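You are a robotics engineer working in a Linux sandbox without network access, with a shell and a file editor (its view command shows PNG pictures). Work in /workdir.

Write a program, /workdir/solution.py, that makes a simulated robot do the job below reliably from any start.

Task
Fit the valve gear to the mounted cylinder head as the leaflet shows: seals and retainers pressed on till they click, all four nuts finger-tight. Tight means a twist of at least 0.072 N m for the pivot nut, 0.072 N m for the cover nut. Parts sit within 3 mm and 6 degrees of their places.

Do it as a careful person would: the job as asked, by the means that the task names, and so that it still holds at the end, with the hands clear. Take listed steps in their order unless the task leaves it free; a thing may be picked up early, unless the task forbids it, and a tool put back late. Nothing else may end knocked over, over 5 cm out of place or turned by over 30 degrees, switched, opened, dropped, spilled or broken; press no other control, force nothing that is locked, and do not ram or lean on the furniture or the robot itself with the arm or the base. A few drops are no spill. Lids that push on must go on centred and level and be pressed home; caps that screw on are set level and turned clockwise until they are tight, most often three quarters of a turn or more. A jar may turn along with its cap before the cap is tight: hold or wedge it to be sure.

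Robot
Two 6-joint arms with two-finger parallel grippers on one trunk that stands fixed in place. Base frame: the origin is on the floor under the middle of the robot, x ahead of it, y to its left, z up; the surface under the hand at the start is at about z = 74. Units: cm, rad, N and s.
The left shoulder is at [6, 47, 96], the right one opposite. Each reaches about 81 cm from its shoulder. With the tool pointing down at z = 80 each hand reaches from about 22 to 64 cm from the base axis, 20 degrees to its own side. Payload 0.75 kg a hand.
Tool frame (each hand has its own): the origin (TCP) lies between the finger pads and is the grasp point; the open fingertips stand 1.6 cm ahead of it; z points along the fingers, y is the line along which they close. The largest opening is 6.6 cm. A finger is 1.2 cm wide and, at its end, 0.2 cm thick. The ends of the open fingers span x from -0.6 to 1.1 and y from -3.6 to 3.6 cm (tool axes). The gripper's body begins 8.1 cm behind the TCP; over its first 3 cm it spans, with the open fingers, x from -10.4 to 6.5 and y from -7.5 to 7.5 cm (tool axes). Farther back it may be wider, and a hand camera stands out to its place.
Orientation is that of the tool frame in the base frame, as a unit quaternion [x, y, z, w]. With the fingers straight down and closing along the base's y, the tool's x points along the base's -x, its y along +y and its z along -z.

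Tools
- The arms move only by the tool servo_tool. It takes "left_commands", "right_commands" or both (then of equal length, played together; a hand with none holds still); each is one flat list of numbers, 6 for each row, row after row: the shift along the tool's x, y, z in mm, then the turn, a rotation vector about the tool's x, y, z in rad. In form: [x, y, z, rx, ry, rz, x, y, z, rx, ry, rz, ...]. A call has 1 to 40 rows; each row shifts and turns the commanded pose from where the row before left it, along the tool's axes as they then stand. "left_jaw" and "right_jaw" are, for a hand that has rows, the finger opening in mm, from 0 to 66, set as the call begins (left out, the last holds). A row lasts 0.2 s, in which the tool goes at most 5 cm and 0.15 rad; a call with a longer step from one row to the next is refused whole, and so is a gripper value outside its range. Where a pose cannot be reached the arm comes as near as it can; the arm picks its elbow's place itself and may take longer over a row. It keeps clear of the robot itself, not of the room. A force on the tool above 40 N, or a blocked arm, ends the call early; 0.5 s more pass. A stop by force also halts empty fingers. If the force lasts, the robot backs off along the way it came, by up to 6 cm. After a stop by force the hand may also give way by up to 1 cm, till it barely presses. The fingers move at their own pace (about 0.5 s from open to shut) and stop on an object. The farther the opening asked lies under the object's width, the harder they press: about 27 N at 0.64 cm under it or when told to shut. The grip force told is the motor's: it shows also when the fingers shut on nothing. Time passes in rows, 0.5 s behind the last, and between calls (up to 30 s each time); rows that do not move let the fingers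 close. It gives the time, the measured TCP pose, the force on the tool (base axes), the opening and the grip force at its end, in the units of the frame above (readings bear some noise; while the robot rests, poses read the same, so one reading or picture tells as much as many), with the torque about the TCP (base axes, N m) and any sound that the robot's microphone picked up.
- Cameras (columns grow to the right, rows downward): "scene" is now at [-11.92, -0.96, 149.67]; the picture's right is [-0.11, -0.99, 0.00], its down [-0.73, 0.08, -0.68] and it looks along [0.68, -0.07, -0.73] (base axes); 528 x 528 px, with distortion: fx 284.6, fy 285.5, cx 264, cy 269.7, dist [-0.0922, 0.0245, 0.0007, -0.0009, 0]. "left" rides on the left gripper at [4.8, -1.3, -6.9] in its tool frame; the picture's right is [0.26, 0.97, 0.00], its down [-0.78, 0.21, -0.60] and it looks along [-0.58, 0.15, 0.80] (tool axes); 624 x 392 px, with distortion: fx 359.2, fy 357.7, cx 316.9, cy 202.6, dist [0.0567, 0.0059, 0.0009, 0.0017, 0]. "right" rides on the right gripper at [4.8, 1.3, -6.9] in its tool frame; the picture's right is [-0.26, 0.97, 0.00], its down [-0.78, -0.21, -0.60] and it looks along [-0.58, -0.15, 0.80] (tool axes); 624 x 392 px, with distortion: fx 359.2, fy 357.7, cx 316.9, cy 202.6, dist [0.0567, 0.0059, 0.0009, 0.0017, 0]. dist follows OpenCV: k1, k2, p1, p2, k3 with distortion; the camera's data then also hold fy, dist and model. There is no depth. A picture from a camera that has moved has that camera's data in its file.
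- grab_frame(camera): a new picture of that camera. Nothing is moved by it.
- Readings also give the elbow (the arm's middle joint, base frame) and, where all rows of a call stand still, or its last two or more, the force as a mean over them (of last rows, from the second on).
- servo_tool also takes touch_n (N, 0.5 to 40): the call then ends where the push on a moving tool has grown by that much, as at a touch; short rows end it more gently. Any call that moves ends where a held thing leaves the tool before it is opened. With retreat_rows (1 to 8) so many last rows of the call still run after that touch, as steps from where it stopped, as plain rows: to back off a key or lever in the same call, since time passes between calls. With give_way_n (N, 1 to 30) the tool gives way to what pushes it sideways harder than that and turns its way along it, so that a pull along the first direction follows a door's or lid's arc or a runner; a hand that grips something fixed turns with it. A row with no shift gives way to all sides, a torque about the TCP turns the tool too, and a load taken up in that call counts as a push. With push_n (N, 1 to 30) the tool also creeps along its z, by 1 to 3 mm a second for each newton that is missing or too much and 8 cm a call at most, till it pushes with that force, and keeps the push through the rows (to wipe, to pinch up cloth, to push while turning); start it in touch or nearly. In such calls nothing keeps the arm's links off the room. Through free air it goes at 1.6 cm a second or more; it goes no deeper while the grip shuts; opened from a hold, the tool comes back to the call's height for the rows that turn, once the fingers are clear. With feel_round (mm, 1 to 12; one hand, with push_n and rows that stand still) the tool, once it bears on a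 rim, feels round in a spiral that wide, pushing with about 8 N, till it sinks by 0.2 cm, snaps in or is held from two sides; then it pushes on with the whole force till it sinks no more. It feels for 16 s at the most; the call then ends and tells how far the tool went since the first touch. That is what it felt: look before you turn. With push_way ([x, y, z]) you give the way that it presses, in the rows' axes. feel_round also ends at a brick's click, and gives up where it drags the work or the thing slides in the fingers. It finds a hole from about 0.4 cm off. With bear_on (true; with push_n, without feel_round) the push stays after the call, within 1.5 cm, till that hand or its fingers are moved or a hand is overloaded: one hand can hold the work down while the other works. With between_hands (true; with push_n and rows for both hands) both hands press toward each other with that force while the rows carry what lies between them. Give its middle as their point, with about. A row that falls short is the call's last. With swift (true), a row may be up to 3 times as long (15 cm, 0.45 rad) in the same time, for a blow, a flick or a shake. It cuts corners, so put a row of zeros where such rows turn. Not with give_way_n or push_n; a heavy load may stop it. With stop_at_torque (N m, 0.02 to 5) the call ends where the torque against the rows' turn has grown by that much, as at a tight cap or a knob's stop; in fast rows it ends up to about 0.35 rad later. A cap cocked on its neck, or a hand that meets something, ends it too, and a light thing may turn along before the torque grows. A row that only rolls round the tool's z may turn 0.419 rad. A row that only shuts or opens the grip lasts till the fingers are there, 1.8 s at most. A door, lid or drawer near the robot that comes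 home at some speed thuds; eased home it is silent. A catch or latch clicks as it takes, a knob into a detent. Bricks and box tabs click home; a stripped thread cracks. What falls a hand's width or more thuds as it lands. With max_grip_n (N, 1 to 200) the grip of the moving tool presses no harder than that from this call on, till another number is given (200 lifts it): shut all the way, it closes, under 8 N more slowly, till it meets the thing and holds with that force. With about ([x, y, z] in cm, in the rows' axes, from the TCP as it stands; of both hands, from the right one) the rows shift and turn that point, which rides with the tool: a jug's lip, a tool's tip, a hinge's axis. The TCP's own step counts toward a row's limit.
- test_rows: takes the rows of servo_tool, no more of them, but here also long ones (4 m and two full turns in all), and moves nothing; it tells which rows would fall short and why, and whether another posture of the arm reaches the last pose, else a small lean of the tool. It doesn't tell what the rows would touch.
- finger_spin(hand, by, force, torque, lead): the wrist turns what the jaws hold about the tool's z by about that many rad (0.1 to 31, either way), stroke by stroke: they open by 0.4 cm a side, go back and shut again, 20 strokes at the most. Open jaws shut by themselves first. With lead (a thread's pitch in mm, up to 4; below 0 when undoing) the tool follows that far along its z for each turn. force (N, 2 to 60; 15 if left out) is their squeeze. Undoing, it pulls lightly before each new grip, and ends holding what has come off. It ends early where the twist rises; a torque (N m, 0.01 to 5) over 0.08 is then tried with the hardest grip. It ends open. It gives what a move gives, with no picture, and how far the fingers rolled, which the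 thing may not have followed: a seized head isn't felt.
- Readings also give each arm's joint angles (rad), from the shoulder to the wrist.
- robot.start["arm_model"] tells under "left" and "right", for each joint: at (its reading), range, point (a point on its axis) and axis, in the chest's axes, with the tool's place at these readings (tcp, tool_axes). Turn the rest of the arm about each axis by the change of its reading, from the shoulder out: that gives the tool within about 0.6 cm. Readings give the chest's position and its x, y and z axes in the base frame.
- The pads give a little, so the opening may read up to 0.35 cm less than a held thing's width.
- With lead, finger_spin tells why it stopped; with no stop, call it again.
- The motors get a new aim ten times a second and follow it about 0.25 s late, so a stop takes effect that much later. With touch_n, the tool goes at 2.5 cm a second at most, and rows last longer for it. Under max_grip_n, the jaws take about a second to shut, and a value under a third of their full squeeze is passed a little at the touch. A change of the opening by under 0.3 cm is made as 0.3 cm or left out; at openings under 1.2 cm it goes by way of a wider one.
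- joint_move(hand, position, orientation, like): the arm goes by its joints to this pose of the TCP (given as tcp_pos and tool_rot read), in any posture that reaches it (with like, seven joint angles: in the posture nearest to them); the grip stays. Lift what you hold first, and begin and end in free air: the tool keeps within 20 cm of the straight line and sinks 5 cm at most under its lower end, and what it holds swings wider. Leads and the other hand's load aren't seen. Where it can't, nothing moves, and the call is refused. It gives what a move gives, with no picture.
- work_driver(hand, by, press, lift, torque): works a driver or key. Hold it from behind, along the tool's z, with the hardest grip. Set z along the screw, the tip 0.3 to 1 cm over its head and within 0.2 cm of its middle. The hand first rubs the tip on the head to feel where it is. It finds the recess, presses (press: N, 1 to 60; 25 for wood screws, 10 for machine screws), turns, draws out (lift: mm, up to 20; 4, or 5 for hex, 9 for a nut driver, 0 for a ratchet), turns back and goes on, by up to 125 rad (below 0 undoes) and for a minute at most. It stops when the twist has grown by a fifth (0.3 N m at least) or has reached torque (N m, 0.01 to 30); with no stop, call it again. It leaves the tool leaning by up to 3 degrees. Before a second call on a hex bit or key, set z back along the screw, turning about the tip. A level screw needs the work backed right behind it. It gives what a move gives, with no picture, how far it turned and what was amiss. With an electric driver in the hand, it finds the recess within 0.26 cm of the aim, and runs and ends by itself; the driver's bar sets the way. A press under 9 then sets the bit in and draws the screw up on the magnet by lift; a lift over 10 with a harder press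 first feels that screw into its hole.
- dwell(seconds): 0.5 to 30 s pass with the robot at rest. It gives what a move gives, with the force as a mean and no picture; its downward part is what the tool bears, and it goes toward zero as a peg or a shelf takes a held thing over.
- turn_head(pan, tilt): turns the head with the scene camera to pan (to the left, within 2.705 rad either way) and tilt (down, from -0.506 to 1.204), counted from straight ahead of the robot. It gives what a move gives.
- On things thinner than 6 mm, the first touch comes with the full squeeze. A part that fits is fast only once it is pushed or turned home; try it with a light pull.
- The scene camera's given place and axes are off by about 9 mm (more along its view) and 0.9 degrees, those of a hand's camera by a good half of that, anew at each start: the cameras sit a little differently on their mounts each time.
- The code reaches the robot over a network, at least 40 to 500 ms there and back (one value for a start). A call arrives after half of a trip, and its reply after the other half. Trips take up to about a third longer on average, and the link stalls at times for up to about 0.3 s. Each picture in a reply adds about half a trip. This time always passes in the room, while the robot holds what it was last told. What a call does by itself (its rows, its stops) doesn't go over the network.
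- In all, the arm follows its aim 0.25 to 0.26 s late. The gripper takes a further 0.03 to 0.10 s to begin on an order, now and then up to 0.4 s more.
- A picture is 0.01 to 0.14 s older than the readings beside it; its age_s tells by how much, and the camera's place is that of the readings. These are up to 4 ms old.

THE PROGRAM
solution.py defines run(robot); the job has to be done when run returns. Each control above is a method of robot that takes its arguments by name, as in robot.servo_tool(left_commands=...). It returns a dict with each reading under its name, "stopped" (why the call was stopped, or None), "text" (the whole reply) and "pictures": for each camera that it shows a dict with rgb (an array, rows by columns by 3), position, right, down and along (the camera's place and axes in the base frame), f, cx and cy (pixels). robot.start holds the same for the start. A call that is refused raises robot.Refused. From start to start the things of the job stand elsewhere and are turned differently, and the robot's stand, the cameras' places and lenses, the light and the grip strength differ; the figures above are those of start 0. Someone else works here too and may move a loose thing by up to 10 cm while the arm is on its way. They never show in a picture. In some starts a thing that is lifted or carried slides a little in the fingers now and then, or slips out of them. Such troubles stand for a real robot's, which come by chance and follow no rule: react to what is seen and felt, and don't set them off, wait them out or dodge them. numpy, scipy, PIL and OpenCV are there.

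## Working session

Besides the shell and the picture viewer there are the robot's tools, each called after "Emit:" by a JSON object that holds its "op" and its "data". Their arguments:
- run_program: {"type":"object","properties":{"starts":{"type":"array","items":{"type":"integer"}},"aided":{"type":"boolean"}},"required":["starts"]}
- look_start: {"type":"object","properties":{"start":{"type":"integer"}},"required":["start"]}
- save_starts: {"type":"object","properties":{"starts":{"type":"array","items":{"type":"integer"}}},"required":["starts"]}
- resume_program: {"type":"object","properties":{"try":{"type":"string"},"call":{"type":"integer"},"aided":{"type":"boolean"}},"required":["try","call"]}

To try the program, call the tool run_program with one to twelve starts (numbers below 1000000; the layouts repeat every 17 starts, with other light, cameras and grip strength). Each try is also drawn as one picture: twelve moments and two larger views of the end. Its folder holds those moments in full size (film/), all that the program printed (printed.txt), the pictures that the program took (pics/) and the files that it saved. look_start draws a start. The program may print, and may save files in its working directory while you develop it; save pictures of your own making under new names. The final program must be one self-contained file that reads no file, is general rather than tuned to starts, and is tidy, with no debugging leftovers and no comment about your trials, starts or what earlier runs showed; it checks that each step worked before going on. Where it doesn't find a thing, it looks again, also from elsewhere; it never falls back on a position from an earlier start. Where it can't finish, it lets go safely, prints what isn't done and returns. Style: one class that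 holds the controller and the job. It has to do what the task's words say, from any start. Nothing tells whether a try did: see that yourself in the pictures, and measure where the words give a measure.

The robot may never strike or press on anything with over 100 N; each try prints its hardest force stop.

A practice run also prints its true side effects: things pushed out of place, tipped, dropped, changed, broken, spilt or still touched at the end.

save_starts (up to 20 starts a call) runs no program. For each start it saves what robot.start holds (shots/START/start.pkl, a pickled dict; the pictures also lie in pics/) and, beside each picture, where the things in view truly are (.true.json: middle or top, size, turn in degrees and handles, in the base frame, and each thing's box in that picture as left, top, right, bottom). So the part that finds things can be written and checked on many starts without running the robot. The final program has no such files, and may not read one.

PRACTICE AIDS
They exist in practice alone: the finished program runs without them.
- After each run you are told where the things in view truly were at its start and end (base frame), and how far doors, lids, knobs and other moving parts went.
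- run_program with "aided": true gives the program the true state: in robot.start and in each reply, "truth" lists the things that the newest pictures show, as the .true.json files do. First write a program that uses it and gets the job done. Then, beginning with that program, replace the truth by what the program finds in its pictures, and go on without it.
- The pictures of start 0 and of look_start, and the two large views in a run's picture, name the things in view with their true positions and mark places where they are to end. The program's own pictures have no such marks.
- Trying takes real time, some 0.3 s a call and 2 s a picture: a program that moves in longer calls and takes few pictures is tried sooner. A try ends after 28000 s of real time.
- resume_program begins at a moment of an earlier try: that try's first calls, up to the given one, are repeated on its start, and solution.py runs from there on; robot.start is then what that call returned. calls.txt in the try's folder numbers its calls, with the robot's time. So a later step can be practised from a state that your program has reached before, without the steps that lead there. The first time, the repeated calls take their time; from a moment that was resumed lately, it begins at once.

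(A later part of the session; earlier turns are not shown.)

```bash
cd /workdir && grep -E "INSPECT|TROUBLE|PLAN|STROKES|DONE" runs/055_start134/log.txt | tail -14 | cut -c1-220; ls runs/055_start134/film | head -20; for s in 135 140 141 145 146; do echo == $s; grep -E "INSPECT.*rocker|STRAIGHTEN|STROKES|PLAN pivot" runs/055_start$s/log.txt | cut -c1-200; done
```

```text
2483 #1090 INSPECT v234 cover score 0.74 sure 0.79 len 353 seat 0.79 other 0.39 [-0.05  0.    9.57] yaw -0 tilt 1 True TRUE [0.1 0.1 9.6] yaw 0 tilt 0
2483 #1090 DONE cover TRUE [0.1 0.1 9.6] yaw 0 tilt 0
2483 #1090 PLAN cover nut [32.07 49.54] left t5 B c1.0 at[0. 0.] h174>-90 
2551 #1127 INSPECT v242 cover nut score 0.82 sure 0.82 len 73 seat 0.60 other 0.82 [ 0.06  5.69 15.72] yaw -168 tilt 1 False TRUE [ 15.7 -10.    0. ] yaw 40 tilt 0
2551 #1127 STROKES left [   0.     10.55 -109.45] 0
2798 #1247 INSPECT v244 cover nut score 0.81 sure 0.86 len 74 seat 0.86 other 0.45 [-0.01  5.71 15.02] yaw -167 tilt 1 True TRUE [ 15.7 -10.    0. ] yaw 40 tilt 0
2798 #1247 DONE cover nut TRUE [ 15.7 -10.    0. ] yaw 40 tilt 0
2798 #1247 PLAN cover nut [65.63 12.31] left t35 A c3.3 at[0. 0.] h-54>-60 
2804 #1249 TROUBLE the cover nut lies otherwise than it seemed from afar
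2808 #1251 PLAN cover nut [65.51 12.33] left t30 A c3.5 at[0. 0.] h-50>-40 
2853 #1277 INSPECT v251 cover nut score 0.83 sure 0.83 len 74 seat 0.60 other 0.83 [-0.   -5.71 15.82] yaw -117 tilt 1 False TRUE [ 0.1 -5.7 15.8] yaw 3 tilt 0
2853 #1277 STROKES left [   0.    -29.45 -149.45] 0
3122 #1409 INSPECT v253 cover nut score 0.79 sure 0.84 len 68 seat 0.84 other 0.45 [-0.01 -5.72 15.04] yaw -62 tilt 1 True TRUE [ 0.1 -5.7 15.1] yaw 59 tilt 0
3122 #1409 DONE cover nut TRUE [ 0.1 -5.7 15.1] yaw 59 tilt 0
00_0s.png
01_62s.png
02_145s.png
03_270s.png
04_424s.png
05_688s.png
06_1049s.png
07_1335s.png
08_1646s.png
09_2131s.png
10_2630s.png
11_3127s.png
== 135
1384 #448 INSPECT v120 rocker score 0.74 sure 0.79 len 112 seat 0.79 other 0.45 [ 0.4   2.17 12.12] yaw 1 tilt 1 True TRUE [ 0.4  2.2 12.1] yaw 0 tilt 0
1462 #487 INSPECT v129 rocker score 0.77 sure 0.82 len 105 seat 0.82 other 0.54 [ 0.46 -2.22 12.06] yaw 1 tilt 1 True TRUE [ 0.5 -2.2 12.1] yaw 0 tilt 0
1462 #487 PLAN pivot nut [49.89 29.53] left t0 A c5.1 at[0. 0.] h95>75 STAGE [42.17  8.49]
1495 #504 PLAN pivot nut [42.17  8.49] right t35 A c2.2 at[0. 0.] h75>71 
1543 #530 STROKES right [40.   72.17 12.17] 0
1968 #741 INSPECT v141 rocker score 0.75 sure 0.80 len 99 seat 0.80 other 0.62 [ 0.39  2.2  12.14] yaw 1 tilt 1 True TRUE [ 0.4  2.3 12.1] yaw 0 tilt 0
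1968 #741 PLAN pivot nut [35.51  2.65] right t25 A c2.2 at[0. 0.] h102>61 
2013 #768 STROKES left [ 45.   -14.83 -74.83] 0
2490 #986 INSPECT v150 rocker score 0.80 sure 0.80 len 76 seat 0.65 other 0.80 [ 0.41 -2.15 12.07] yaw -6 tilt 1 False TRUE [ 0.5 -2.2 12.1] yaw -4 tilt 1
2494 #988 INSPECT v151 rocker score 0.79 sure 0.84 len 59 seat 0.84 other 0.79 [ 0.4  -2.15 12.08] yaw -4 tilt 1 True TRUE [ 0.5 -2.2 12.1] yaw -4 tilt 1
2494 #988 STRAIGHTEN right 25 90 TRUE [ 0.5 -2.2 12.1] yaw -4 tilt 1 TRUE [ 0.5 -2.2 13. ] yaw 4 tilt 0
2521 #1003 STROKES left [ 50.   -14.83 -74.83] 0
2569 #1030 INSPECT v156 rocker score 0.81 sure 0.86 len 76 seat 0.86 other 0.59 [ 0.38 -2.08 12.13] yaw -4 tilt 1 True TRUE [ 0.5 -2.2 12.1] yaw -2 tilt 1
2569 #1030 STRAIGHTEN right 25 90 TRUE [ 0.5 -2.2 12.1] yaw -2 tilt 1 TRUE [ 0.5 -2.2 13. ] yaw 2 tilt 0
2596 #1045 STROKES left [ 50.   -14.83 -74.83] 0
2646 #1073 INSPECT v161 rocker score 0.81 sure 0.86 len 76 seat 0.86 other 0.57 [ 0.44 -2.15 12.05] yaw -3 tilt 1 True TRUE [ 0.5 -2.2 12.1] yaw -2 tilt 1
2908 #1198 STROKES left [ 30.   -14.82 -74.82] 0
3383 #1464 STROKES right [20.  72.2 12.2] 0
== 140
1133 #474 INSPECT v129 rocker score 0.76 sure 0.81 len 103 seat 0.81 other 0.60 [ 0.38  2.2  12.09] yaw 3 tilt 2 True TRUE [-4.6  2.2 12.1] yaw 1 tilt 0
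1226 #521 INSPECT v141 rocker score 0.76 sure 0.81 len 114 seat 0.81 other 0.50 [ 0.41 -2.18 12.03] yaw 1 tilt 2 True TRUE [-4.6 -2.1 12.1] yaw 0 tilt 0
1226 #521 PLAN pivot nut [38.13 22.85] left t5 A c0.9 at[0. 0.] h55>-19 
1275 #547 STROKES left [  5.    28.45 -91.55] 0
1564 #675 INSPECT v150 rocker score 0.81 sure 0.86 len 92 seat 0.86 other 0.65 [ 0.4   2.26 12.07] yaw -0 tilt 0 True TRUE [-4.6  2.3 12.1] yaw 1 tilt 1
1564 #675 PLAN pivot nut [61.29 18.58] left t20 A c1.4 at[0. 0.] h-79>-39 
1607 #699 STROKES left [  25.     18.45 -101.55] 0
1944 #841 INSPECT v159 rocker score 0.80 sure 0.80 len 102 seat 0.46 other 0.80 [ 0.46 -2.19 12.02] yaw 8 tilt 2 False TRUE [-4.5 -2.2 12.1] yaw 7 tilt 1
1948 #843 INSPECT v160 rocker score 0.80 sure 0.80 len 95 seat 0.68 other 0.80 [ 0.43 -2.17 12.06] yaw 5 tilt 0 False TRUE [-4.5 -2.2 12.1] yaw 7 tilt 1
1948 #843 STRAIGHTEN left 10 -90 TRUE [-4.5 -2.2 12.1] yaw 7 tilt 1 TRUE [-4.5 -2.2 13. ] yaw 20 tilt 0
1972 #855 STROKES left [  25.     18.45 -101.55] 0
2013 #876 INSPECT v165 rocker score 0.78 sure 0.83 len 100 seat 0.83 other 0.78 [ 0.45 -2.2  12.02] yaw 4 tilt 1 True TRUE [-4.5 -2.2 12.1] yaw 6 tilt 1
2013 #876 STRAIGHTEN left 10 -90 TRUE [-4.5 -2.2 12.1] yaw 6 tilt 1 TRUE [-4.5 -2.2 13. ] yaw 16 tilt 0
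2035 #887 STROKES left [  25.     18.45 -101.55] 0
2077 #909 INSPECT v170 rocker score 0.78 sure 0.83 len 99 seat 0.83 other 0.79 [ 0.45 -2.21 12.02] yaw 3 tilt 1 True TRUE [-4.5 -2.2 12.1] yaw 4 tilt 1
2434 #1090 STROKES left [  0.   78.5 -41.5] 0
2741 #1231 STROKES left [ 25.   -11.49 -71.49] 0
== 141
818 #387 INSPECT v93 rocker score 0.80 sure 0.85 len 121 seat 0.85 other 0.51 [ 0.39  2.22 12.05] yaw -2 tilt 2 True TRUE [ 0.4  2.2 12.1] yaw 0 tilt 0
858 #410 INSPECT v99 rocker score 0.80 sure 0.85 len 113 seat 0.85 other 0.58 [ 0.42 -2.16 12.06] yaw -4 tilt 2 True TRUE [ 0.4 -2.2 12.1] yaw -3 tilt 0
858 #410 PLAN pivot nut [47.84  0.92] left t25 A c4.1 at[0. 0.] h-61>-30 
911 #437 STROKES right [  5.  104.4 -15.6] 0
1184 #564 INSPECT v108 rocker score 0.78 sure 0.83 len 108 seat 0.83 other 0.77 [ 0.43  2.23 12.06] yaw 4 tilt 2 True TRUE [ 0.5  2.2 12.1] yaw 2 tilt 1
1184 #564 STRAIGHTEN right 0 90 TRUE [ 0.5  2.2 12.1] yaw 2 tilt 1 TRUE [ 0.5  2.2 13. ] yaw -114 tilt 0
1202 #575 STROKES right [  5.   104.41 -15.59] 0
1245 #597 INSPECT v113 rocker score 0.77 sure 0.82 len 106 seat 0.82 other 0.77 [ 0.42  2.23 12.06] yaw 4 tilt 2 True TRUE [ 0.5  2.2 12.1] yaw 2 tilt 1
1245 #597 PLAN pivot nut [37.85 -0.96] right t20 B c1.4 at[0. 0.] h-26>20 
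1291 #621 STROKES right [  0.    94.41 -25.59] 0
1549 #749 INSPECT v122 rocker score 0.73 sure 0.78 len 98 seat 0.78 other 0.62 [ 0.41 -2.19 12.09] yaw -1 tilt 2 True TRUE [ 0.5 -2.2 12.1] yaw -3 tilt 1
1990 #902 STROKES right [ 15.   104.43 -15.57] 0
2277 #1037 STROKES right [  0.    54.43 -65.57] 0
== 145
855 #391 INSPECT v99 rocker score 0.73 sure 0.78 len 122 seat 0.78 other 0.50 [ 0.45  2.21 12.08] yaw 0 tilt 2 True TRUE [ 0.5  2.2 12.1] yaw 0 tilt 0
893 #414 INSPECT v105 rocker score 0.72 sure 0.77 len 104 seat 0.77 other 0.55 [ 0.47 -2.25 12.12] yaw 3 tilt 3 True TRUE [ 0.5 -2.2 12.1] yaw 1 tilt 0
893 #414 PLAN pivot nut [ 46.65 -12.62] right t35 A c2.1 at[0. 0.] h108>71 
933 #437 STROKES right [40.   72.23 12.23] 0
1312 #635 STRAIGHTEN right 40 -79 TRUE [ 0.5  2.3 12.1] yaw 0 tilt 0 TRUE [ 0.5  2.2 13.1] yaw 174 tilt 0
1336 #647 INSPECT v115 rocker score 0.72 sure 0.77 len 107 seat 0.77 other 0.50 [ 0.44  2.25 12.06] yaw 1 tilt 3 True TRUE [ 0.5  2.3 12.1] yaw 2 tilt 0
1336 #647 PLAN pivot nut [ 67.64 -16.56] right t40 B c2.9 at[0. 0.] h6>31 
1382 #672 STROKES left [ 45.   -15.13 -75.13] 0
1762 #876 STROKES left [ 45.   -15.13 -75.13] 0
1993 #1013 STRAIGHTEN right 25 -101 TRUE [ 0.5 -2.2 12.1] yaw -5 tilt 1 TRUE [ 0.5 -2.2 13. ] yaw -32 tilt 0
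2020 #1027 INSPECT v127 rocker score 0.71 sure 0.76 len 94 seat 0.76 other 0.73 [ 0.45 -2.21 12.07] yaw -3 tilt 2 True TRUE [ 0.5 -2.2 12.1] yaw -5 tilt 1
2302 #1190 STROKES left [ 30.   -15.14 -75.14] 0
2764 #1452 STROKES right [20.   72.17 12.17] 0
== 146
995 #450 INSPECT v110 rocker score 0.74 sure 0.79 len 123 seat 0.79 other 0.49 [ 0.39  2.23 12.06] yaw -2 tilt 2 True TRUE [ 0.4  2.2 12.1] yaw -1 tilt 0
1037 #474 INSPECT v116 rocker score 0.73 sure 0.78 len 106 seat 0.78 other 0.51 [ 0.42 -2.22 12.07] yaw -2 tilt 2 True TRUE [ 0.4 -2.2 12.1] yaw 0 tilt 0
1037 #474 PLAN pivot nut [53.64 13.62] left t0 A c4.4 at[0. 0.] h38>60 STAGE [36.9   8.75]
1076 #490 PLAN pivot nut [36.9   8.75] right t25 A c1.5 at[0. 0.] h60>50 
1124 #515 STROKES right [25.   68.69  8.69] 0
1535 #727 INSPECT v128 rocker score 0.74 sure 0.79 len 106 seat 0.79 other 0.46 [ 0.39  2.25 12.08] yaw -0 tilt 1 True TRUE [ 0.4  2.3 12.1] yaw 0 tilt 0
1535 #727 PLAN pivot nut [ 50.15 -30.97] right t15 A c1.3 at[0. 0.] h-59>60 
1585 #752 STROKES right [10.   68.69  8.69] 0
1989 #964 STROKES right [10.  68.7  8.7] 0
2123 #1040 STROKES right [10.   68.69  8.69] 0
2325 #1162 STROKES right [10.   68.69  8.69] 0
2366 #1186 INSPECT v143 rocker score 0.75 sure 0.75 len 89 seat 0.59 other 0.75 [ 0.47 -2.22 12.12] yaw 9 tilt 2 False TRUE [ 0.5 -2.2 12.1] yaw 7 tilt 1
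2370 #1188 INSPECT v144 rocker score 0.70 sure 0.70 len 81 seat 0.50 other 0.70 [ 0.36 -2.21 12.15] yaw 8 tilt 2 False TRUE [ 0.5 -2.2 12.1] yaw 7 tilt 1
2370 #1188 STRAIGHTEN right 10 -90 TRUE [ 0.5 -2.2 12.1] yaw 7 tilt 1 TRUE [ 0.5 -2.2 13. ] yaw 57 tilt 0
2395 #1201 STROKES right [ 20.   98.7 -21.3] 0
2438 #1222 INSPECT v149 rocker score 0.75 sure 0.75 len 89 seat 0.62 other 0.75 [ 0.47 -2.21 12.09] yaw 8 tilt 2 False TRUE [ 0.5 -2.2 12.1] yaw 6 tilt 1
2442 #1224 INSPECT v150 rocker score 0.69 sure 0.69 len 82 seat 0.49 other 0.69 [ 0.3  -2.25 12.2 ] yaw 7 tilt 2 False TRUE [ 0.5 -2.2 12.1] yaw 6 tilt 1
2442 #1224 STRAIGHTEN right 10 -90 TRUE [ 0.5 -2.2 12.1] yaw 6 tilt 1 TRUE [ 0.5 -2.2 13. ] yaw 54 tilt 0
2466 #1237 STROKES right [ 20.   98.7 -21.3] 0
2518 #1264 INSPECT v155 rocker score 0.75 sure 0.80 len 93 seat 0.80 other 0.54 [ 0.45 -2.16 12.03] yaw 3 tilt 2 True TRUE [ 0.5 -2.2 12.1] yaw 5 tilt 1
2800 #1399 STROKES right [35.   78.69 18.69] 0
3279 #1629 STROKES right [ 15.    98.68 -21.32] 0
```

View /workdir/runs/055_start134/film.png

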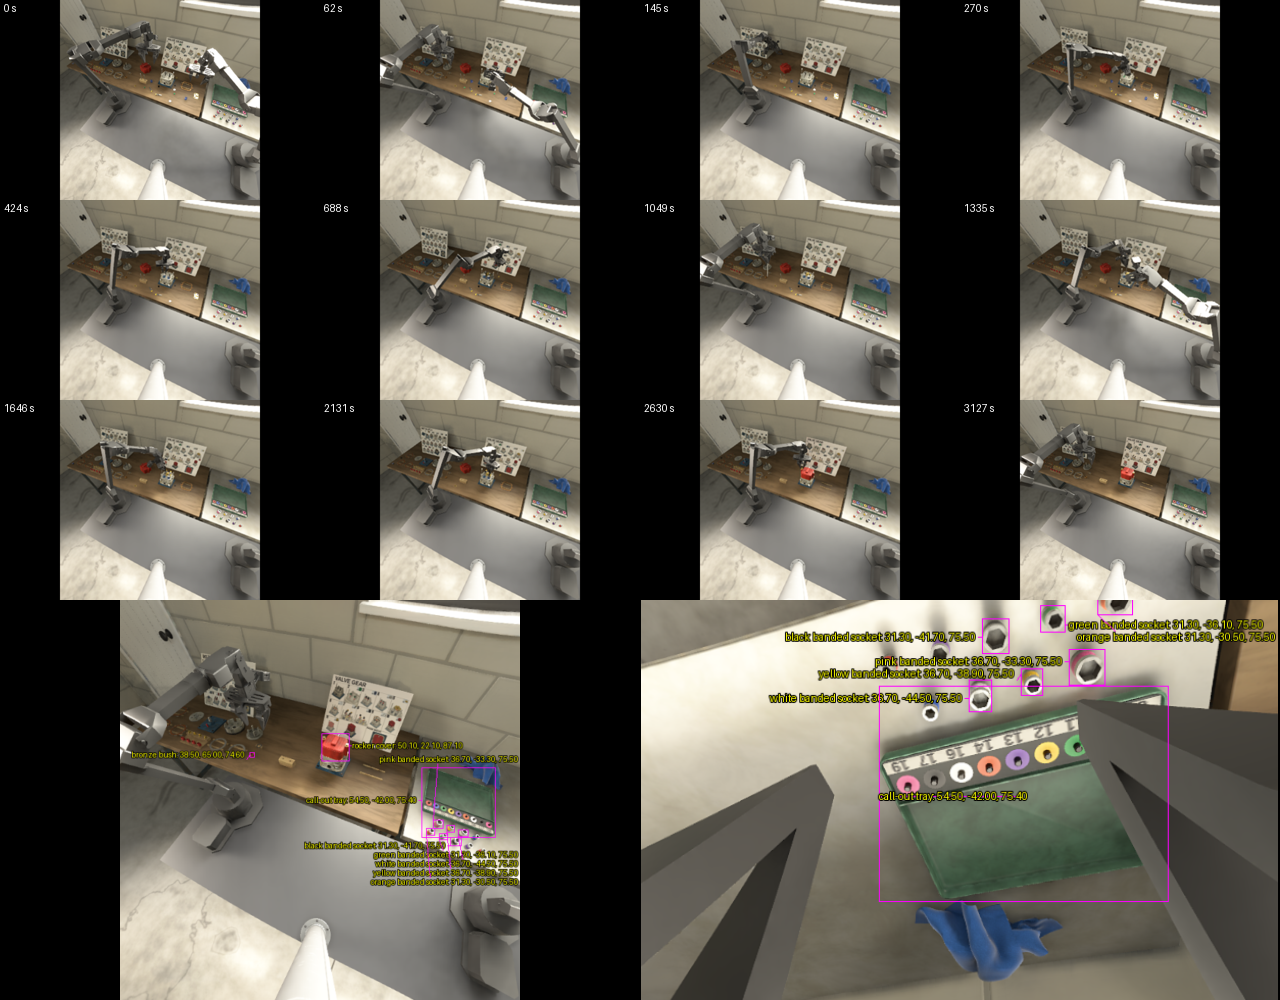

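```bash
cd /workdir && awk '$1>=1535 && $1<=2400' runs/055_start146/log.txt | grep -vE "^[0-9]+ #[0-9]+   v[0-9]+ (head|spring|seal|retainer|plate|rod)" | cut -c1-170 | head -120
```

```text
1535 #727 INSPECT v128 rocker score 0.74 sure 0.79 len 106 seat 0.79 other 0.46 [ 0.39  2.25 12.08] yaw -0 tilt 1 True TRUE [ 0.4  2.3 12.1] yaw 0 tilt 0
1535 #727 DONE pivot nut TRUE [ 0.5  2.2 13.1] yaw 31 tilt 0
1535 #727 CHECKPOINT 12 call 727
1535 #727 PLAN pivot nut [ 50.15 -30.97] right t15 A c1.3 at[0. 0.] h-59>60 
1544 #729   v129 pivot nut score 0.83 len 57 sur 0.3 mm [ 0.1  0.2 -1. ] deg [0.3 0.2 2.3]
1544 #729   v129 gasket score 0.73 len 218 sur 0.5 mm [ 1.6 -0.3  2.6] deg [ 0.6 -0.3  0.2]
1544 #729   v129 gasket score 0.73 len 218 sur 0.4 mm [ 1.6 -0.3  2.6] deg [ 0.6 -0.3  0.2]
1544 #729   v129 sticks score 0.74 len 161 sur 2.9 mm [ 2.2 -0.4 -1.9] deg [ 0.  -1.3  0.1]
1547 #731   v130 pivot nut score 0.84 len 75 sur 1.1 mm [-0.1 -0.2 -1.3] deg [ 0.   0.1 -0.1]
1553 #735 gripped pivot nut 1.32 28.1
1560 #738   v131 pivot nut score 0.82 len 57 sur 0.8 mm [ 0.3  0.3 -0.6] deg [-0.1  0.1 -0.1]
1562 #740   v132 pivot nut score 0.81 len 57 sur 0.4 mm [ 0.2  0.3 -0.3] deg [ 0.2 -0.  -0. ]
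1572 #744     on mm [-0.1 -0.1] z 13.64 deg [0.1 0.2 0. ] F [-3. -3.  7.] w 1.32
1575 #745     turned mm [-0.2 -0. ] z 13.6 deg [ -0.   -0.  -47.8] F [-8. -6.  1.] w 1.31
1578 #747   v133 pivot nut score 0.89 len 56 sur 2.0 mm [ 0.9  0.2 -1.7] deg [ 0.2 -0.8  0.1]
1578 #747     pulled mm [-0.1 -0.1] z 13.7 deg [  0.2  -0.4 -48.1] F [ -2.  -2. -16.] w 1.33 TRUE [ 0.5 -2.2 13.8] yaw 42 tilt 0
1585 #752 INSPECT v134 pivot nut score 0.89 sure 0.89 len 52 seat 0.55 other 0.89 [ 0.47 -2.2  13.61] yaw -18 tilt 0 False TRUE [ 0.5 -2.2 13.8] yaw 42 tilt 0
1585 #752 STROKES right [10.   68.69  8.69] 0
1600 #760    stroke 0 [1.34 1.34] 13.61 0.0 [-1.7 -0.8 -0.4]
1608 #763    stroke 1 [inf] 13.59 0.0 [7.65 5.48 0.81]
1612 #766    stroke 2 [inf] 13.59 0.1 [8.79 5.66 1.06]
1616 #769    stroke 3 [inf] 13.59 0.2 [ 2.72  2.01 -0.84]
1624 #774    stroke 4 [0. 0.] 13.59 0.3 [4.  4.  1.3]
1631 #777    stroke 5 [inf] 13.59 0.2 [-4.   -2.29 -0.93]
1640 #784    stroke 6 [1.35 1.34] 13.59 0.3 [-6.2 -4.5 -1.1]
1648 #788    stroke 7 [inf] 13.57 0.3 [ 4.48  3.03 -2.05]
1659 #795    stroke 8 [0. 0.] 13.57 0.3 [-5.6 -3.6 -2.1]
1689 #810    stroke 11 [inf] 13.52 0.2 [-0.65 -0.83 -1.18]
1698 #816    stroke 12 [1.34 1.34] 13.52 0.3 [-4.4 -3.2 -2.2]
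1717 #824    stroke 14 [inf] 13.48 0.3 [ 2.39  1.56 -1.39]
1762 #848    stroke 18 [1.33 1.33] 13.42 0.3 [3.2 2.7 0.5]
1826 #878    stroke 24 [0. 0.] 13.3 0.3 [1.1 1.5 0.3]
1882 #904    stroke 29 [0. 0.] 13.21 0.2 [3.5 2.1 1.6]
1893 #909    stroke 30 [1.34 1.34] 13.21 0.1 [-8.  -6.5 -1.5]
1904 #914    stroke 31 [0. 0.] 13.19 0.1 [-6.1 -4.7 -1. ]
1916 #920    stroke 32 [1.53 1.53] 13.19 -0.0 [-5.5 -4.2 -1.7]
1928 #928    stroke 33 [1.51 1.51 1.51 1.51 1.51] 13.17 -0.0 [-5.4 -4.9 -1.9]
1941 #936    stroke 34 [1.51 1.51 1.51 1.51 1.51] 13.15 -0.0 [ 4.1  3.2 -0.7]
1952 #944    stroke 35 [1.5  1.51 1.33 1.33 1.33] 13.13 -0.0 [2.1 1.2 1.1]
1964 #952    stroke 36 [1.33 1.33 1.33 1.33 1.33] 13.11 -0.0 [-2.4 -2.6 -2. ]
1982 #960    stroke 38 [inf] 13.07 -0.0 [9.82 6.61 0.76]
1982 #960 TROUBLE the fingers keep missing the pivot nut
1982 #960 CHECKPOINT t02 call 960
1989 #964 INSPECT v136 pivot nut score 0.79 sure 0.84 len 51 seat 0.84 other 0.52 [ 0.42 -2.19 13.07] yaw -22 tilt 0 True TRUE [ 0.5 -2.2 13.2] yaw 158 tilt 0
1989 #964 STROKES right [10.  68.7  8.7] 0
2004 #973    stroke 0 [0. 0.] 13.07 0.0 [8.6 6.8 1.2]
2010 #976    stroke 1 [inf] 13.07 -0.1 [10.55  6.83  0.44]
2020 #982    stroke 2 [0. 0.] 13.07 0.0 [6.3 5.3 0. ]
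2026 #985    stroke 3 [inf] 13.07 -0.1 [ 3.36  2.37 -0.14]
2035 #991    stroke 4 [inf] 13.07 0.0 [7.04 4.81 1.46]
2046 #998    stroke 5 [0. 0.] 13.07 0.1 [6.8 5.5 0. ]
2055 #1004    stroke 6 [inf] 13.07 0.0 [-1.27 -0.98 -1.24]
2065 #1011    stroke 7 [0. 0.] 13.07 0.1 [-7.1 -4.3 -1.7]
2075 #1016    stroke 8 [0.07 0.07] 13.07 0.0 [ 1.9  1.  -0.2]
2085 #1021    stroke 9 [0. 0.] 13.07 -0.1 [-7.  -3.8 -2.7]
2096 #1026    stroke 10 [0.06 0.06] 13.07 -0.2 [-1.1 -0.4 -0.3]
2106 #1031    stroke 11 [0. 0.] 13.07 -0.3 [ 3.1  2.4 -0.3]
2116 #1036    stroke 12 [0. 0.] 13.07 -0.4 [ 1.   1.5 -0.1]
2116 #1036 TROUBLE the fingers keep missing the pivot nut
2116 #1036 CHECKPOINT t03 call 1036
2123 #1040 INSPECT v138 pivot nut score 0.86 sure 0.91 len 52 seat 0.91 other 0.49 [ 0.46 -2.2  13.03] yaw -21 tilt 1 True TRUE [ 0.5 -2.2 13.2] yaw 159 tilt 0
2123 #1040 STROKES right [10.   68.69  8.69] 0
2142 #1050    stroke 0 [0. 0.] 13.03 0.0 [-0.3 -0.9 -1.4]
2172 #1068    stroke 3 [inf] 13.05 -0.1 [-2.26 -1.46 -0.96]
2180 #1074    stroke 4 [inf] 13.05 0.0 [-0.68 -0.25  0.16]
2200 #1085    stroke 6 [1.34 1.34] 13.05 0.1 [-5.1 -4.4 -2.3]
2212 #1092    stroke 7 [0. 0.] 13.05 0.1 [8.  6.8 1.2]
2234 #1105    stroke 9 [inf] 13.05 0.0 [-7.55 -4.48 -3.74]
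2244 #1112    stroke 10 [0. 0.] 13.05 0.1 [10.4  8.4  1.5]
2254 #1118    stroke 11 [inf] 13.05 0.0 [9.27 6.22 0.57]
2267 #1127    stroke 12 [0. 0.] 13.05 0.1 [-6.3 -4.6 -1.3]
2275 #1132   !! servo_tool ['stopped in row 2 (right hand): the held thing left the tool; the commanded pose is now the measured one']
2280 #1134    stroke 13 [0. 0.] 13.05 0.0 [-5.2 -3.5 -0.5]
2300 #1146    stroke 15 [inf] 13.05 -0.1 [3.52 2.18 0.61]
2308 #1151    stroke 16 [inf] 13.05 0.0 [-3.99 -2.52 -3.1 ]
2312 #1154    stroke 17 [inf] 13.05 0.1 [-3.76 -2.33 -2.16]
2317 #1157    stroke 18 [inf] 13.05 0.2 [ 5.02  3.55 -1.75]
2317 #1157 TROUBLE the fingers keep missing the pivot nut
2317 #1157 CHECKPOINT t04 call 1157
2325 #1162 INSPECT v140 pivot nut score 0.84 sure 0.89 len 51 seat 0.89 other 0.46 [ 0.42 -2.2  12.92] yaw -19 tilt 0 True TRUE [ 0.5 -2.2 13.1] yaw 99 tilt 0
2325 #1162 STROKES right [10.   68.69  8.69] 0
2340 #1170    stroke 0 [1.35 1.53] 12.92 0.0 [7.1 5.1 0.9]
2355 #1180    stroke 1 [1.51 1.46 1.35 1.35 1.47] 13.05 0.0 [ 0.5  0.1 -1.2]
2362 #1184 INSPECT v142 pivot nut score 0.87 sure 0.92 len 50 seat 0.92 other 0.50 [ 0.42 -2.18 12.91] yaw -1 tilt 1 True TRUE [ 0.5 -2.2 13. ] yaw 57 tilt 0
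2366 #1186 INSPECT v143 rocker score 0.75 sure 0.75 len 89 seat 0.59 other 0.75 [ 0.47 -2.22 12.12] yaw 9 tilt 2 False TRUE [ 0.5 -2.2 12.1] yaw 7 tilt 1
2370 #1188 INSPECT v144 rocker score 0.70 sure 0.70 len 81 seat 0.50 other 0.70 [ 0.36 -2.21 12.15] yaw 8 tilt 2 False TRUE [ 0.5 -2.2 12.1] yaw 7 tilt 1
2370 #1188 STRAIGHTEN right 10 -90 TRUE [ 0.5 -2.2 12.1] yaw 7 tilt 1 TRUE [ 0.5 -2.2 13. ] yaw 57 tilt 0
2395 #1201 INSPECT v146 pivot nut score 0.72 sure 0.77 len 40 seat 0.77 other 0.51 [ 0.41 -2.22 12.95] yaw 56 tilt 1 True TRUE [ 0.5 -2.2 13. ] yaw 58 tilt 0
2395 #1201 STROKES right [ 20.   98.7 -21.3] 0
```

```bash
cd /workdir && cat dev/mont.py; awk '$1>=1564 && $1<=1950' runs/055_start140/log.txt | grep -vE "^[0-9]+ #[0-9]+   v[0-9]+ (head|spring|seal|retainer|plate|rod)" | cut -c1-170 | head -60; grep -n "def stroke_pose" -A10 src/c_parts.py; grep -n '"rocker"\|"pivot nut"\|"cover nut"' -A2 src/c_parts.py
```

```text
import sys,cv2,numpy as np,os
# usage: mont.py out cols scale rot files...
out,cols,sc,rot=sys.argv[1],int(sys.argv[2]),float(sys.argv[3]),int(sys.argv[4])
ims=[]
for f in sys.argv[5:]:
    im=cv2.imread(f)
    if rot: im=im[::-1,::-1].copy()
    im=cv2.resize(im,None,fx=sc,fy=sc,interpolation=cv2.INTER_CUBIC if sc>1 else cv2.INTER_AREA)
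    cv2.putText(im,os.path.basename(f)[:-4],(5,15),0,.5,(0,255,255),1); ims.append(im)
H=max(i.shape[0] for i in ims);W=max(i.shape[1] for i in ims)
ims=[cv2.copyMakeBorder(i,0,H-i.shape[0],0,W-i.shape[1],0) for i in ims]
while len(ims)%cols: ims.append(ims[0]*0)
cv2.imwrite(out,np.vstack([np.hstack(ims[i:i+cols]) for i in range(0,len(ims),cols)]))
1564 #675 INSPECT v150 rocker score 0.81 sure 0.86 len 92 seat 0.86 other 0.65 [ 0.4   2.26 12.07] yaw -0 tilt 0 True TRUE [-4.6  2.3 12.1] yaw 1 tilt 1
1564 #675 DONE pivot nut TRUE [-4.5  2.2 13. ] yaw -161 tilt 0
1564 #675 CHECKPOINT 12 call 675
1564 #675 PLAN pivot nut [61.29 18.58] left t20 A c1.4 at[0. 0.] h-79>-39 
1569 #677   v151 pivot nut score 0.88 len 60 sur 0.5 mm [-0.  -0.  -1.5] deg [-0.5  0.  -3.2]
1569 #677   v151 rocker score 0.30 len 123 sur 2.5 mm [-1.8 -1.  -0. ] deg [ 0.7 -0.6 -1.2]
1569 #677   v151 rocker score 0.30 len 120 sur 1.1 mm [-2.8 -1.6  0.2] deg [-0.6 -0.4  0.1]
1571 #679   v152 pivot nut score 0.88 len 80 sur 1.0 mm [ 0.6 -1.  -1.6] deg [-0.4  0.4  0.3]
1577 #683 gripped pivot nut 1.3 32.9
1584 #686   v153 pivot nut score 0.94 len 59 sur 1.5 mm [ 0.6 -0.5 -1.3] deg [-0.2 -0.1  0.1]
1585 #688   v154 pivot nut score 0.92 len 59 sur 0.2 mm [ 0.1 -0.1 -0.1] deg [-0.1 -0.   0. ]
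1595 #691     on mm [ 0.1 -0.2] z 13.71 deg [-0.1 -0.2 -0.2] F [ 2. -2. 14.] w 1.3
1598 #692     turned mm [ 0. -0.] z 13.7 deg [ -0.2  -0.2 -48. ] F [-11.   9.  -0.] w 1.3
1600 #694   v155 pivot nut score 0.87 len 59 sur 0.4 mm [ 0.  -0.1 -0.1] deg [-0.3 -0.2 -0. ]
1600 #694     pulled mm [-0.   0.3] z 13.7 deg [ -0.1   0.3 -48.1] F [-3.  2. -5.] w 1.3 TRUE [-4.5 -2.2 13.8] yaw 2 tilt 0
1607 #699 INSPECT v156 pivot nut score 0.88 sure 0.88 len 52 seat 0.54 other 0.88 [ 0.4  -2.2  13.69] yaw -118 tilt 0 False TRUE [-4.5 -2.2 13.8] yaw 2 tilt 0
1607 #699 STROKES left [  25.     18.45 -101.55] 0
1618 #705    stroke 0 [inf] 13.69 0.0 [-2.14  1.62 -2.19]
1694 #735    stroke 6 [1.35 1.35] 13.48 0.1 [ 2.1 -0.9 -0.7]
1774 #765    stroke 12 [1.35 1.35] 13.23 0.1 [ 4.7 -2.8  0.5]
1841 #790    stroke 17 [0. 0.] 13.05 0.1 [-2.5  1.9 -1.7]
1852 #795   !! servo_tool ['stopped in row 2 (left hand): the force on the tool passed its limit at 40 N (the readings are from after the stop); the commanded pose is now
1854 #795    stroke 18 [0. 0.] 13.05 0.0 [ 6.  -4.6  2.3]
1870 #803    stroke 19 [0. 0.] 13.05 -0.1 [-4.7  4.2 -1.4]
1909 #821    stroke 22 [inf] 13.05 -0.2 [ 3.42 -3.86 -0.17]
1918 #826    stroke 23 [1.37 1.51] 13.05 -0.1 [ 9.1 -6.   1.1]
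1934 #834    stroke 24 [1.49 1.39 1.39 1.48 1.51] 13.05 -0.1 [ 9.4 -7.1  1.8]
1941 #839 INSPECT v158 pivot nut score 0.81 sure 0.86 len 52 seat 0.86 other 0.55 [ 0.38 -2.15 12.98] yaw -101 tilt 0 True TRUE [-4.5 -2.2 13. ] yaw 20 tilt 0
1944 #841 INSPECT v159 rocker score 0.80 sure 0.80 len 102 seat 0.46 other 0.80 [ 0.46 -2.19 12.02] yaw 8 tilt 2 False TRUE [-4.5 -2.2 12.1] yaw 7 tilt 1
1948 #843 INSPECT v160 rocker score 0.80 sure 0.80 len 95 seat 0.68 other 0.80 [ 0.43 -2.17 12.06] yaw 5 tilt 0 False TRUE [-4.5 -2.2 12.1] yaw 7 tilt 1
1948 #843 STRAIGHTEN left 10 -90 TRUE [-4.5 -2.2 12.1] yaw 7 tilt 1 TRUE [-4.5 -2.2 13. ] yaw 20 tilt 0
199:def stroke_pose(spot, head, z, heading, tilt, over):
200-    """The tool's pose for turning a nut that stands at z: low on its flats, yet clear of what lies under them."""
201-    floor = spot.place[2, 3] + 0.1 if spot.name == "pivot nut" else z
202-    middle = apply(head, [*spot.place[:2, 3], max(z + 0.2, floor + 0.42 + 0.35 * math.sin(tilt))])
203-    return hand_pose(middle + 0.56 * math.sin(tilt) * level(heading), heading, tilt, over)
204-
205-
206-def seat(name, base, x, y, z, gates, leave, sway=0.0):
207-    """A part's place on a base, the heights at which it meets a stud's tip, a step or a hole, and where to let go.
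208-
209-    Where the camera cannot line the part up well, the hand sways by so much on the way down.
84:        "rocker": shape([post(0.85, 0, 0.89, bore=0.52), post(0.715, 0.28, 0.745, 2.4),
85-                         slab((-0.5, 0.67, 0.25, 0.86), (-3.21, 0.4, 0.26, 0.735), "hs"),
86-                         slab((0.5, 0.66, 0.25, 0.86), (2.4, 0.6, 0.38, 0.78), "s"),
--
88:        "pivot nut": shape([prism(circle(0.81, sides=6), 0, 1.2, [circle(0.405)])], 0.1),
89-        "gasket": shape([prism(rim, 0, 0.2, [rounded(-4.315, 4.315, 4.42, 1.37, 3)])]
90-                        + [post(0.89, 0, 0.2, 0, y, bore=0.455) for y in (5.7, -5.7)], 0.2),
--
95:        "cover nut": shape([prism(circle(0.755, sides=6), 0.12, 1.0, [circle(0.405)]), post(0.9, 0, 0.12, bore=0.405)], 0.1),
96-        "stand": stand_form(),
97-        "rack": stand_form((2, -2)),
--
124:PERIOD = {name: angle * DEG for angle, names in ((0, ("seal", "spring", "retainer", "rod")), (60, ("pivot nut", "cover nut")),
125-                                                 (180, ("gasket", "stand", "sticks")),
126:                                                 (360, ("plate", "rocker", "cover", "rack", "head", "leaflet")))
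127-          for name in names}
128-
--
131:           "rocker": (90, -90, 180), "pivot nut": (90,), "cover nut": (180, 105)}
132:TWO_ENDED = ("seal", "spring", "rod", "pivot nut")
133-
134-
--
161:    if name == "rocker":
162-        return [(0, 0, 0.22, way + swerve, 1.7, 3 * abs(swerve)) for way in both for swerve in (0, -15 * DEG, 15 * DEG)]
163-    if name == "gasket":
--
172:                     "pivot nut": (0.35, 1.4), "cover nut": (0.42, 1.3)}[name]
173-    return [(0, 0, height, 30 * DEG, width, 0.0)]
174-
--
178:    if name == "rocker":
179-        return [([0, 0, 0.45], level(math.pi / 2), 1.7), ([0, 0, 0.45], UP, 0.9)]
180-    if name == "plate":
--
182:    height, width = {"seal": (0.45, 1.3), "spring": (1.5, 2.3), "retainer": (0.68, 2.4), "pivot nut": (0.6, 1.6),
183:                     "cover nut": (0.45, 1.65)}[name]
184-    return [([0, 0, height], level(angle * DEG), width) for angle in range(0, 180, 20)]
185-
--
201:    floor = spot.place[2, 3] + 0.1 if spot.name == "pivot nut" else z
202-    middle = apply(head, [*spot.place[:2, 3], max(z + 0.2, floor + 0.42 + 0.35 * math.sin(tilt))])
203-    return hand_pose(middle + 0.56 * math.sin(tilt) * level(heading), heading, tilt, over)
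--
220:             ("rod", 2.8, pair, 1.5, [9.5, 8.4], 2.0), ("rocker", 0.4, pair, 12.14, [14.0], 12.3),
221:             ("pivot nut", 0.4, pair, 13.05, [14.0], 13.8), ("gasket", 0, one, 9.3, [16.0], 9.6),
222:             ("cover", 0, one, 9.5, [16.0], 9.7), ("cover nut", 0, (5.7, -5.7), 15.1, [16.0], 15.8)]
223-    return [seat(name, head, x, y, *heights) for name, x, ys, *heights in steps for y in ys]
224-
--
245:         "rack": ("wood", 0.25, 0.78), "plate": ("brass", 0.5, 0.87), "rocker": ("steel", 0.35, 0.69),
246:         "spring": ("blue", 0.4, 0.77), "retainer": ("steel", 0.7, 0.73), "cover nut": ("brass", 0.3, 0.77),
247:         "pivot nut": ("black", 0.18, 0.86), "seal": ("green", 0.3, 0.79), "rod": ("steel", 0.4, 0.8)}
248-SURE, SEEN = 0.72, 0.67  # what a find needs on the bench, and on its seat
249-BIG = ("cover", "gasket", "sticks", "rack")
--
253:MARKS = {"cover": [(3, "steel")], "rocker": [(4, "brass")], "gasket": [(1, "cork"), (2, "cork")]}
254-
255-
--
258:    dim = name in ("pivot nut", "rod") and lean_of(place) > 1
259-    return (LOOKS[name][2] if name in LOOKS else 0.68) * (0.82 if dim else 1)
```

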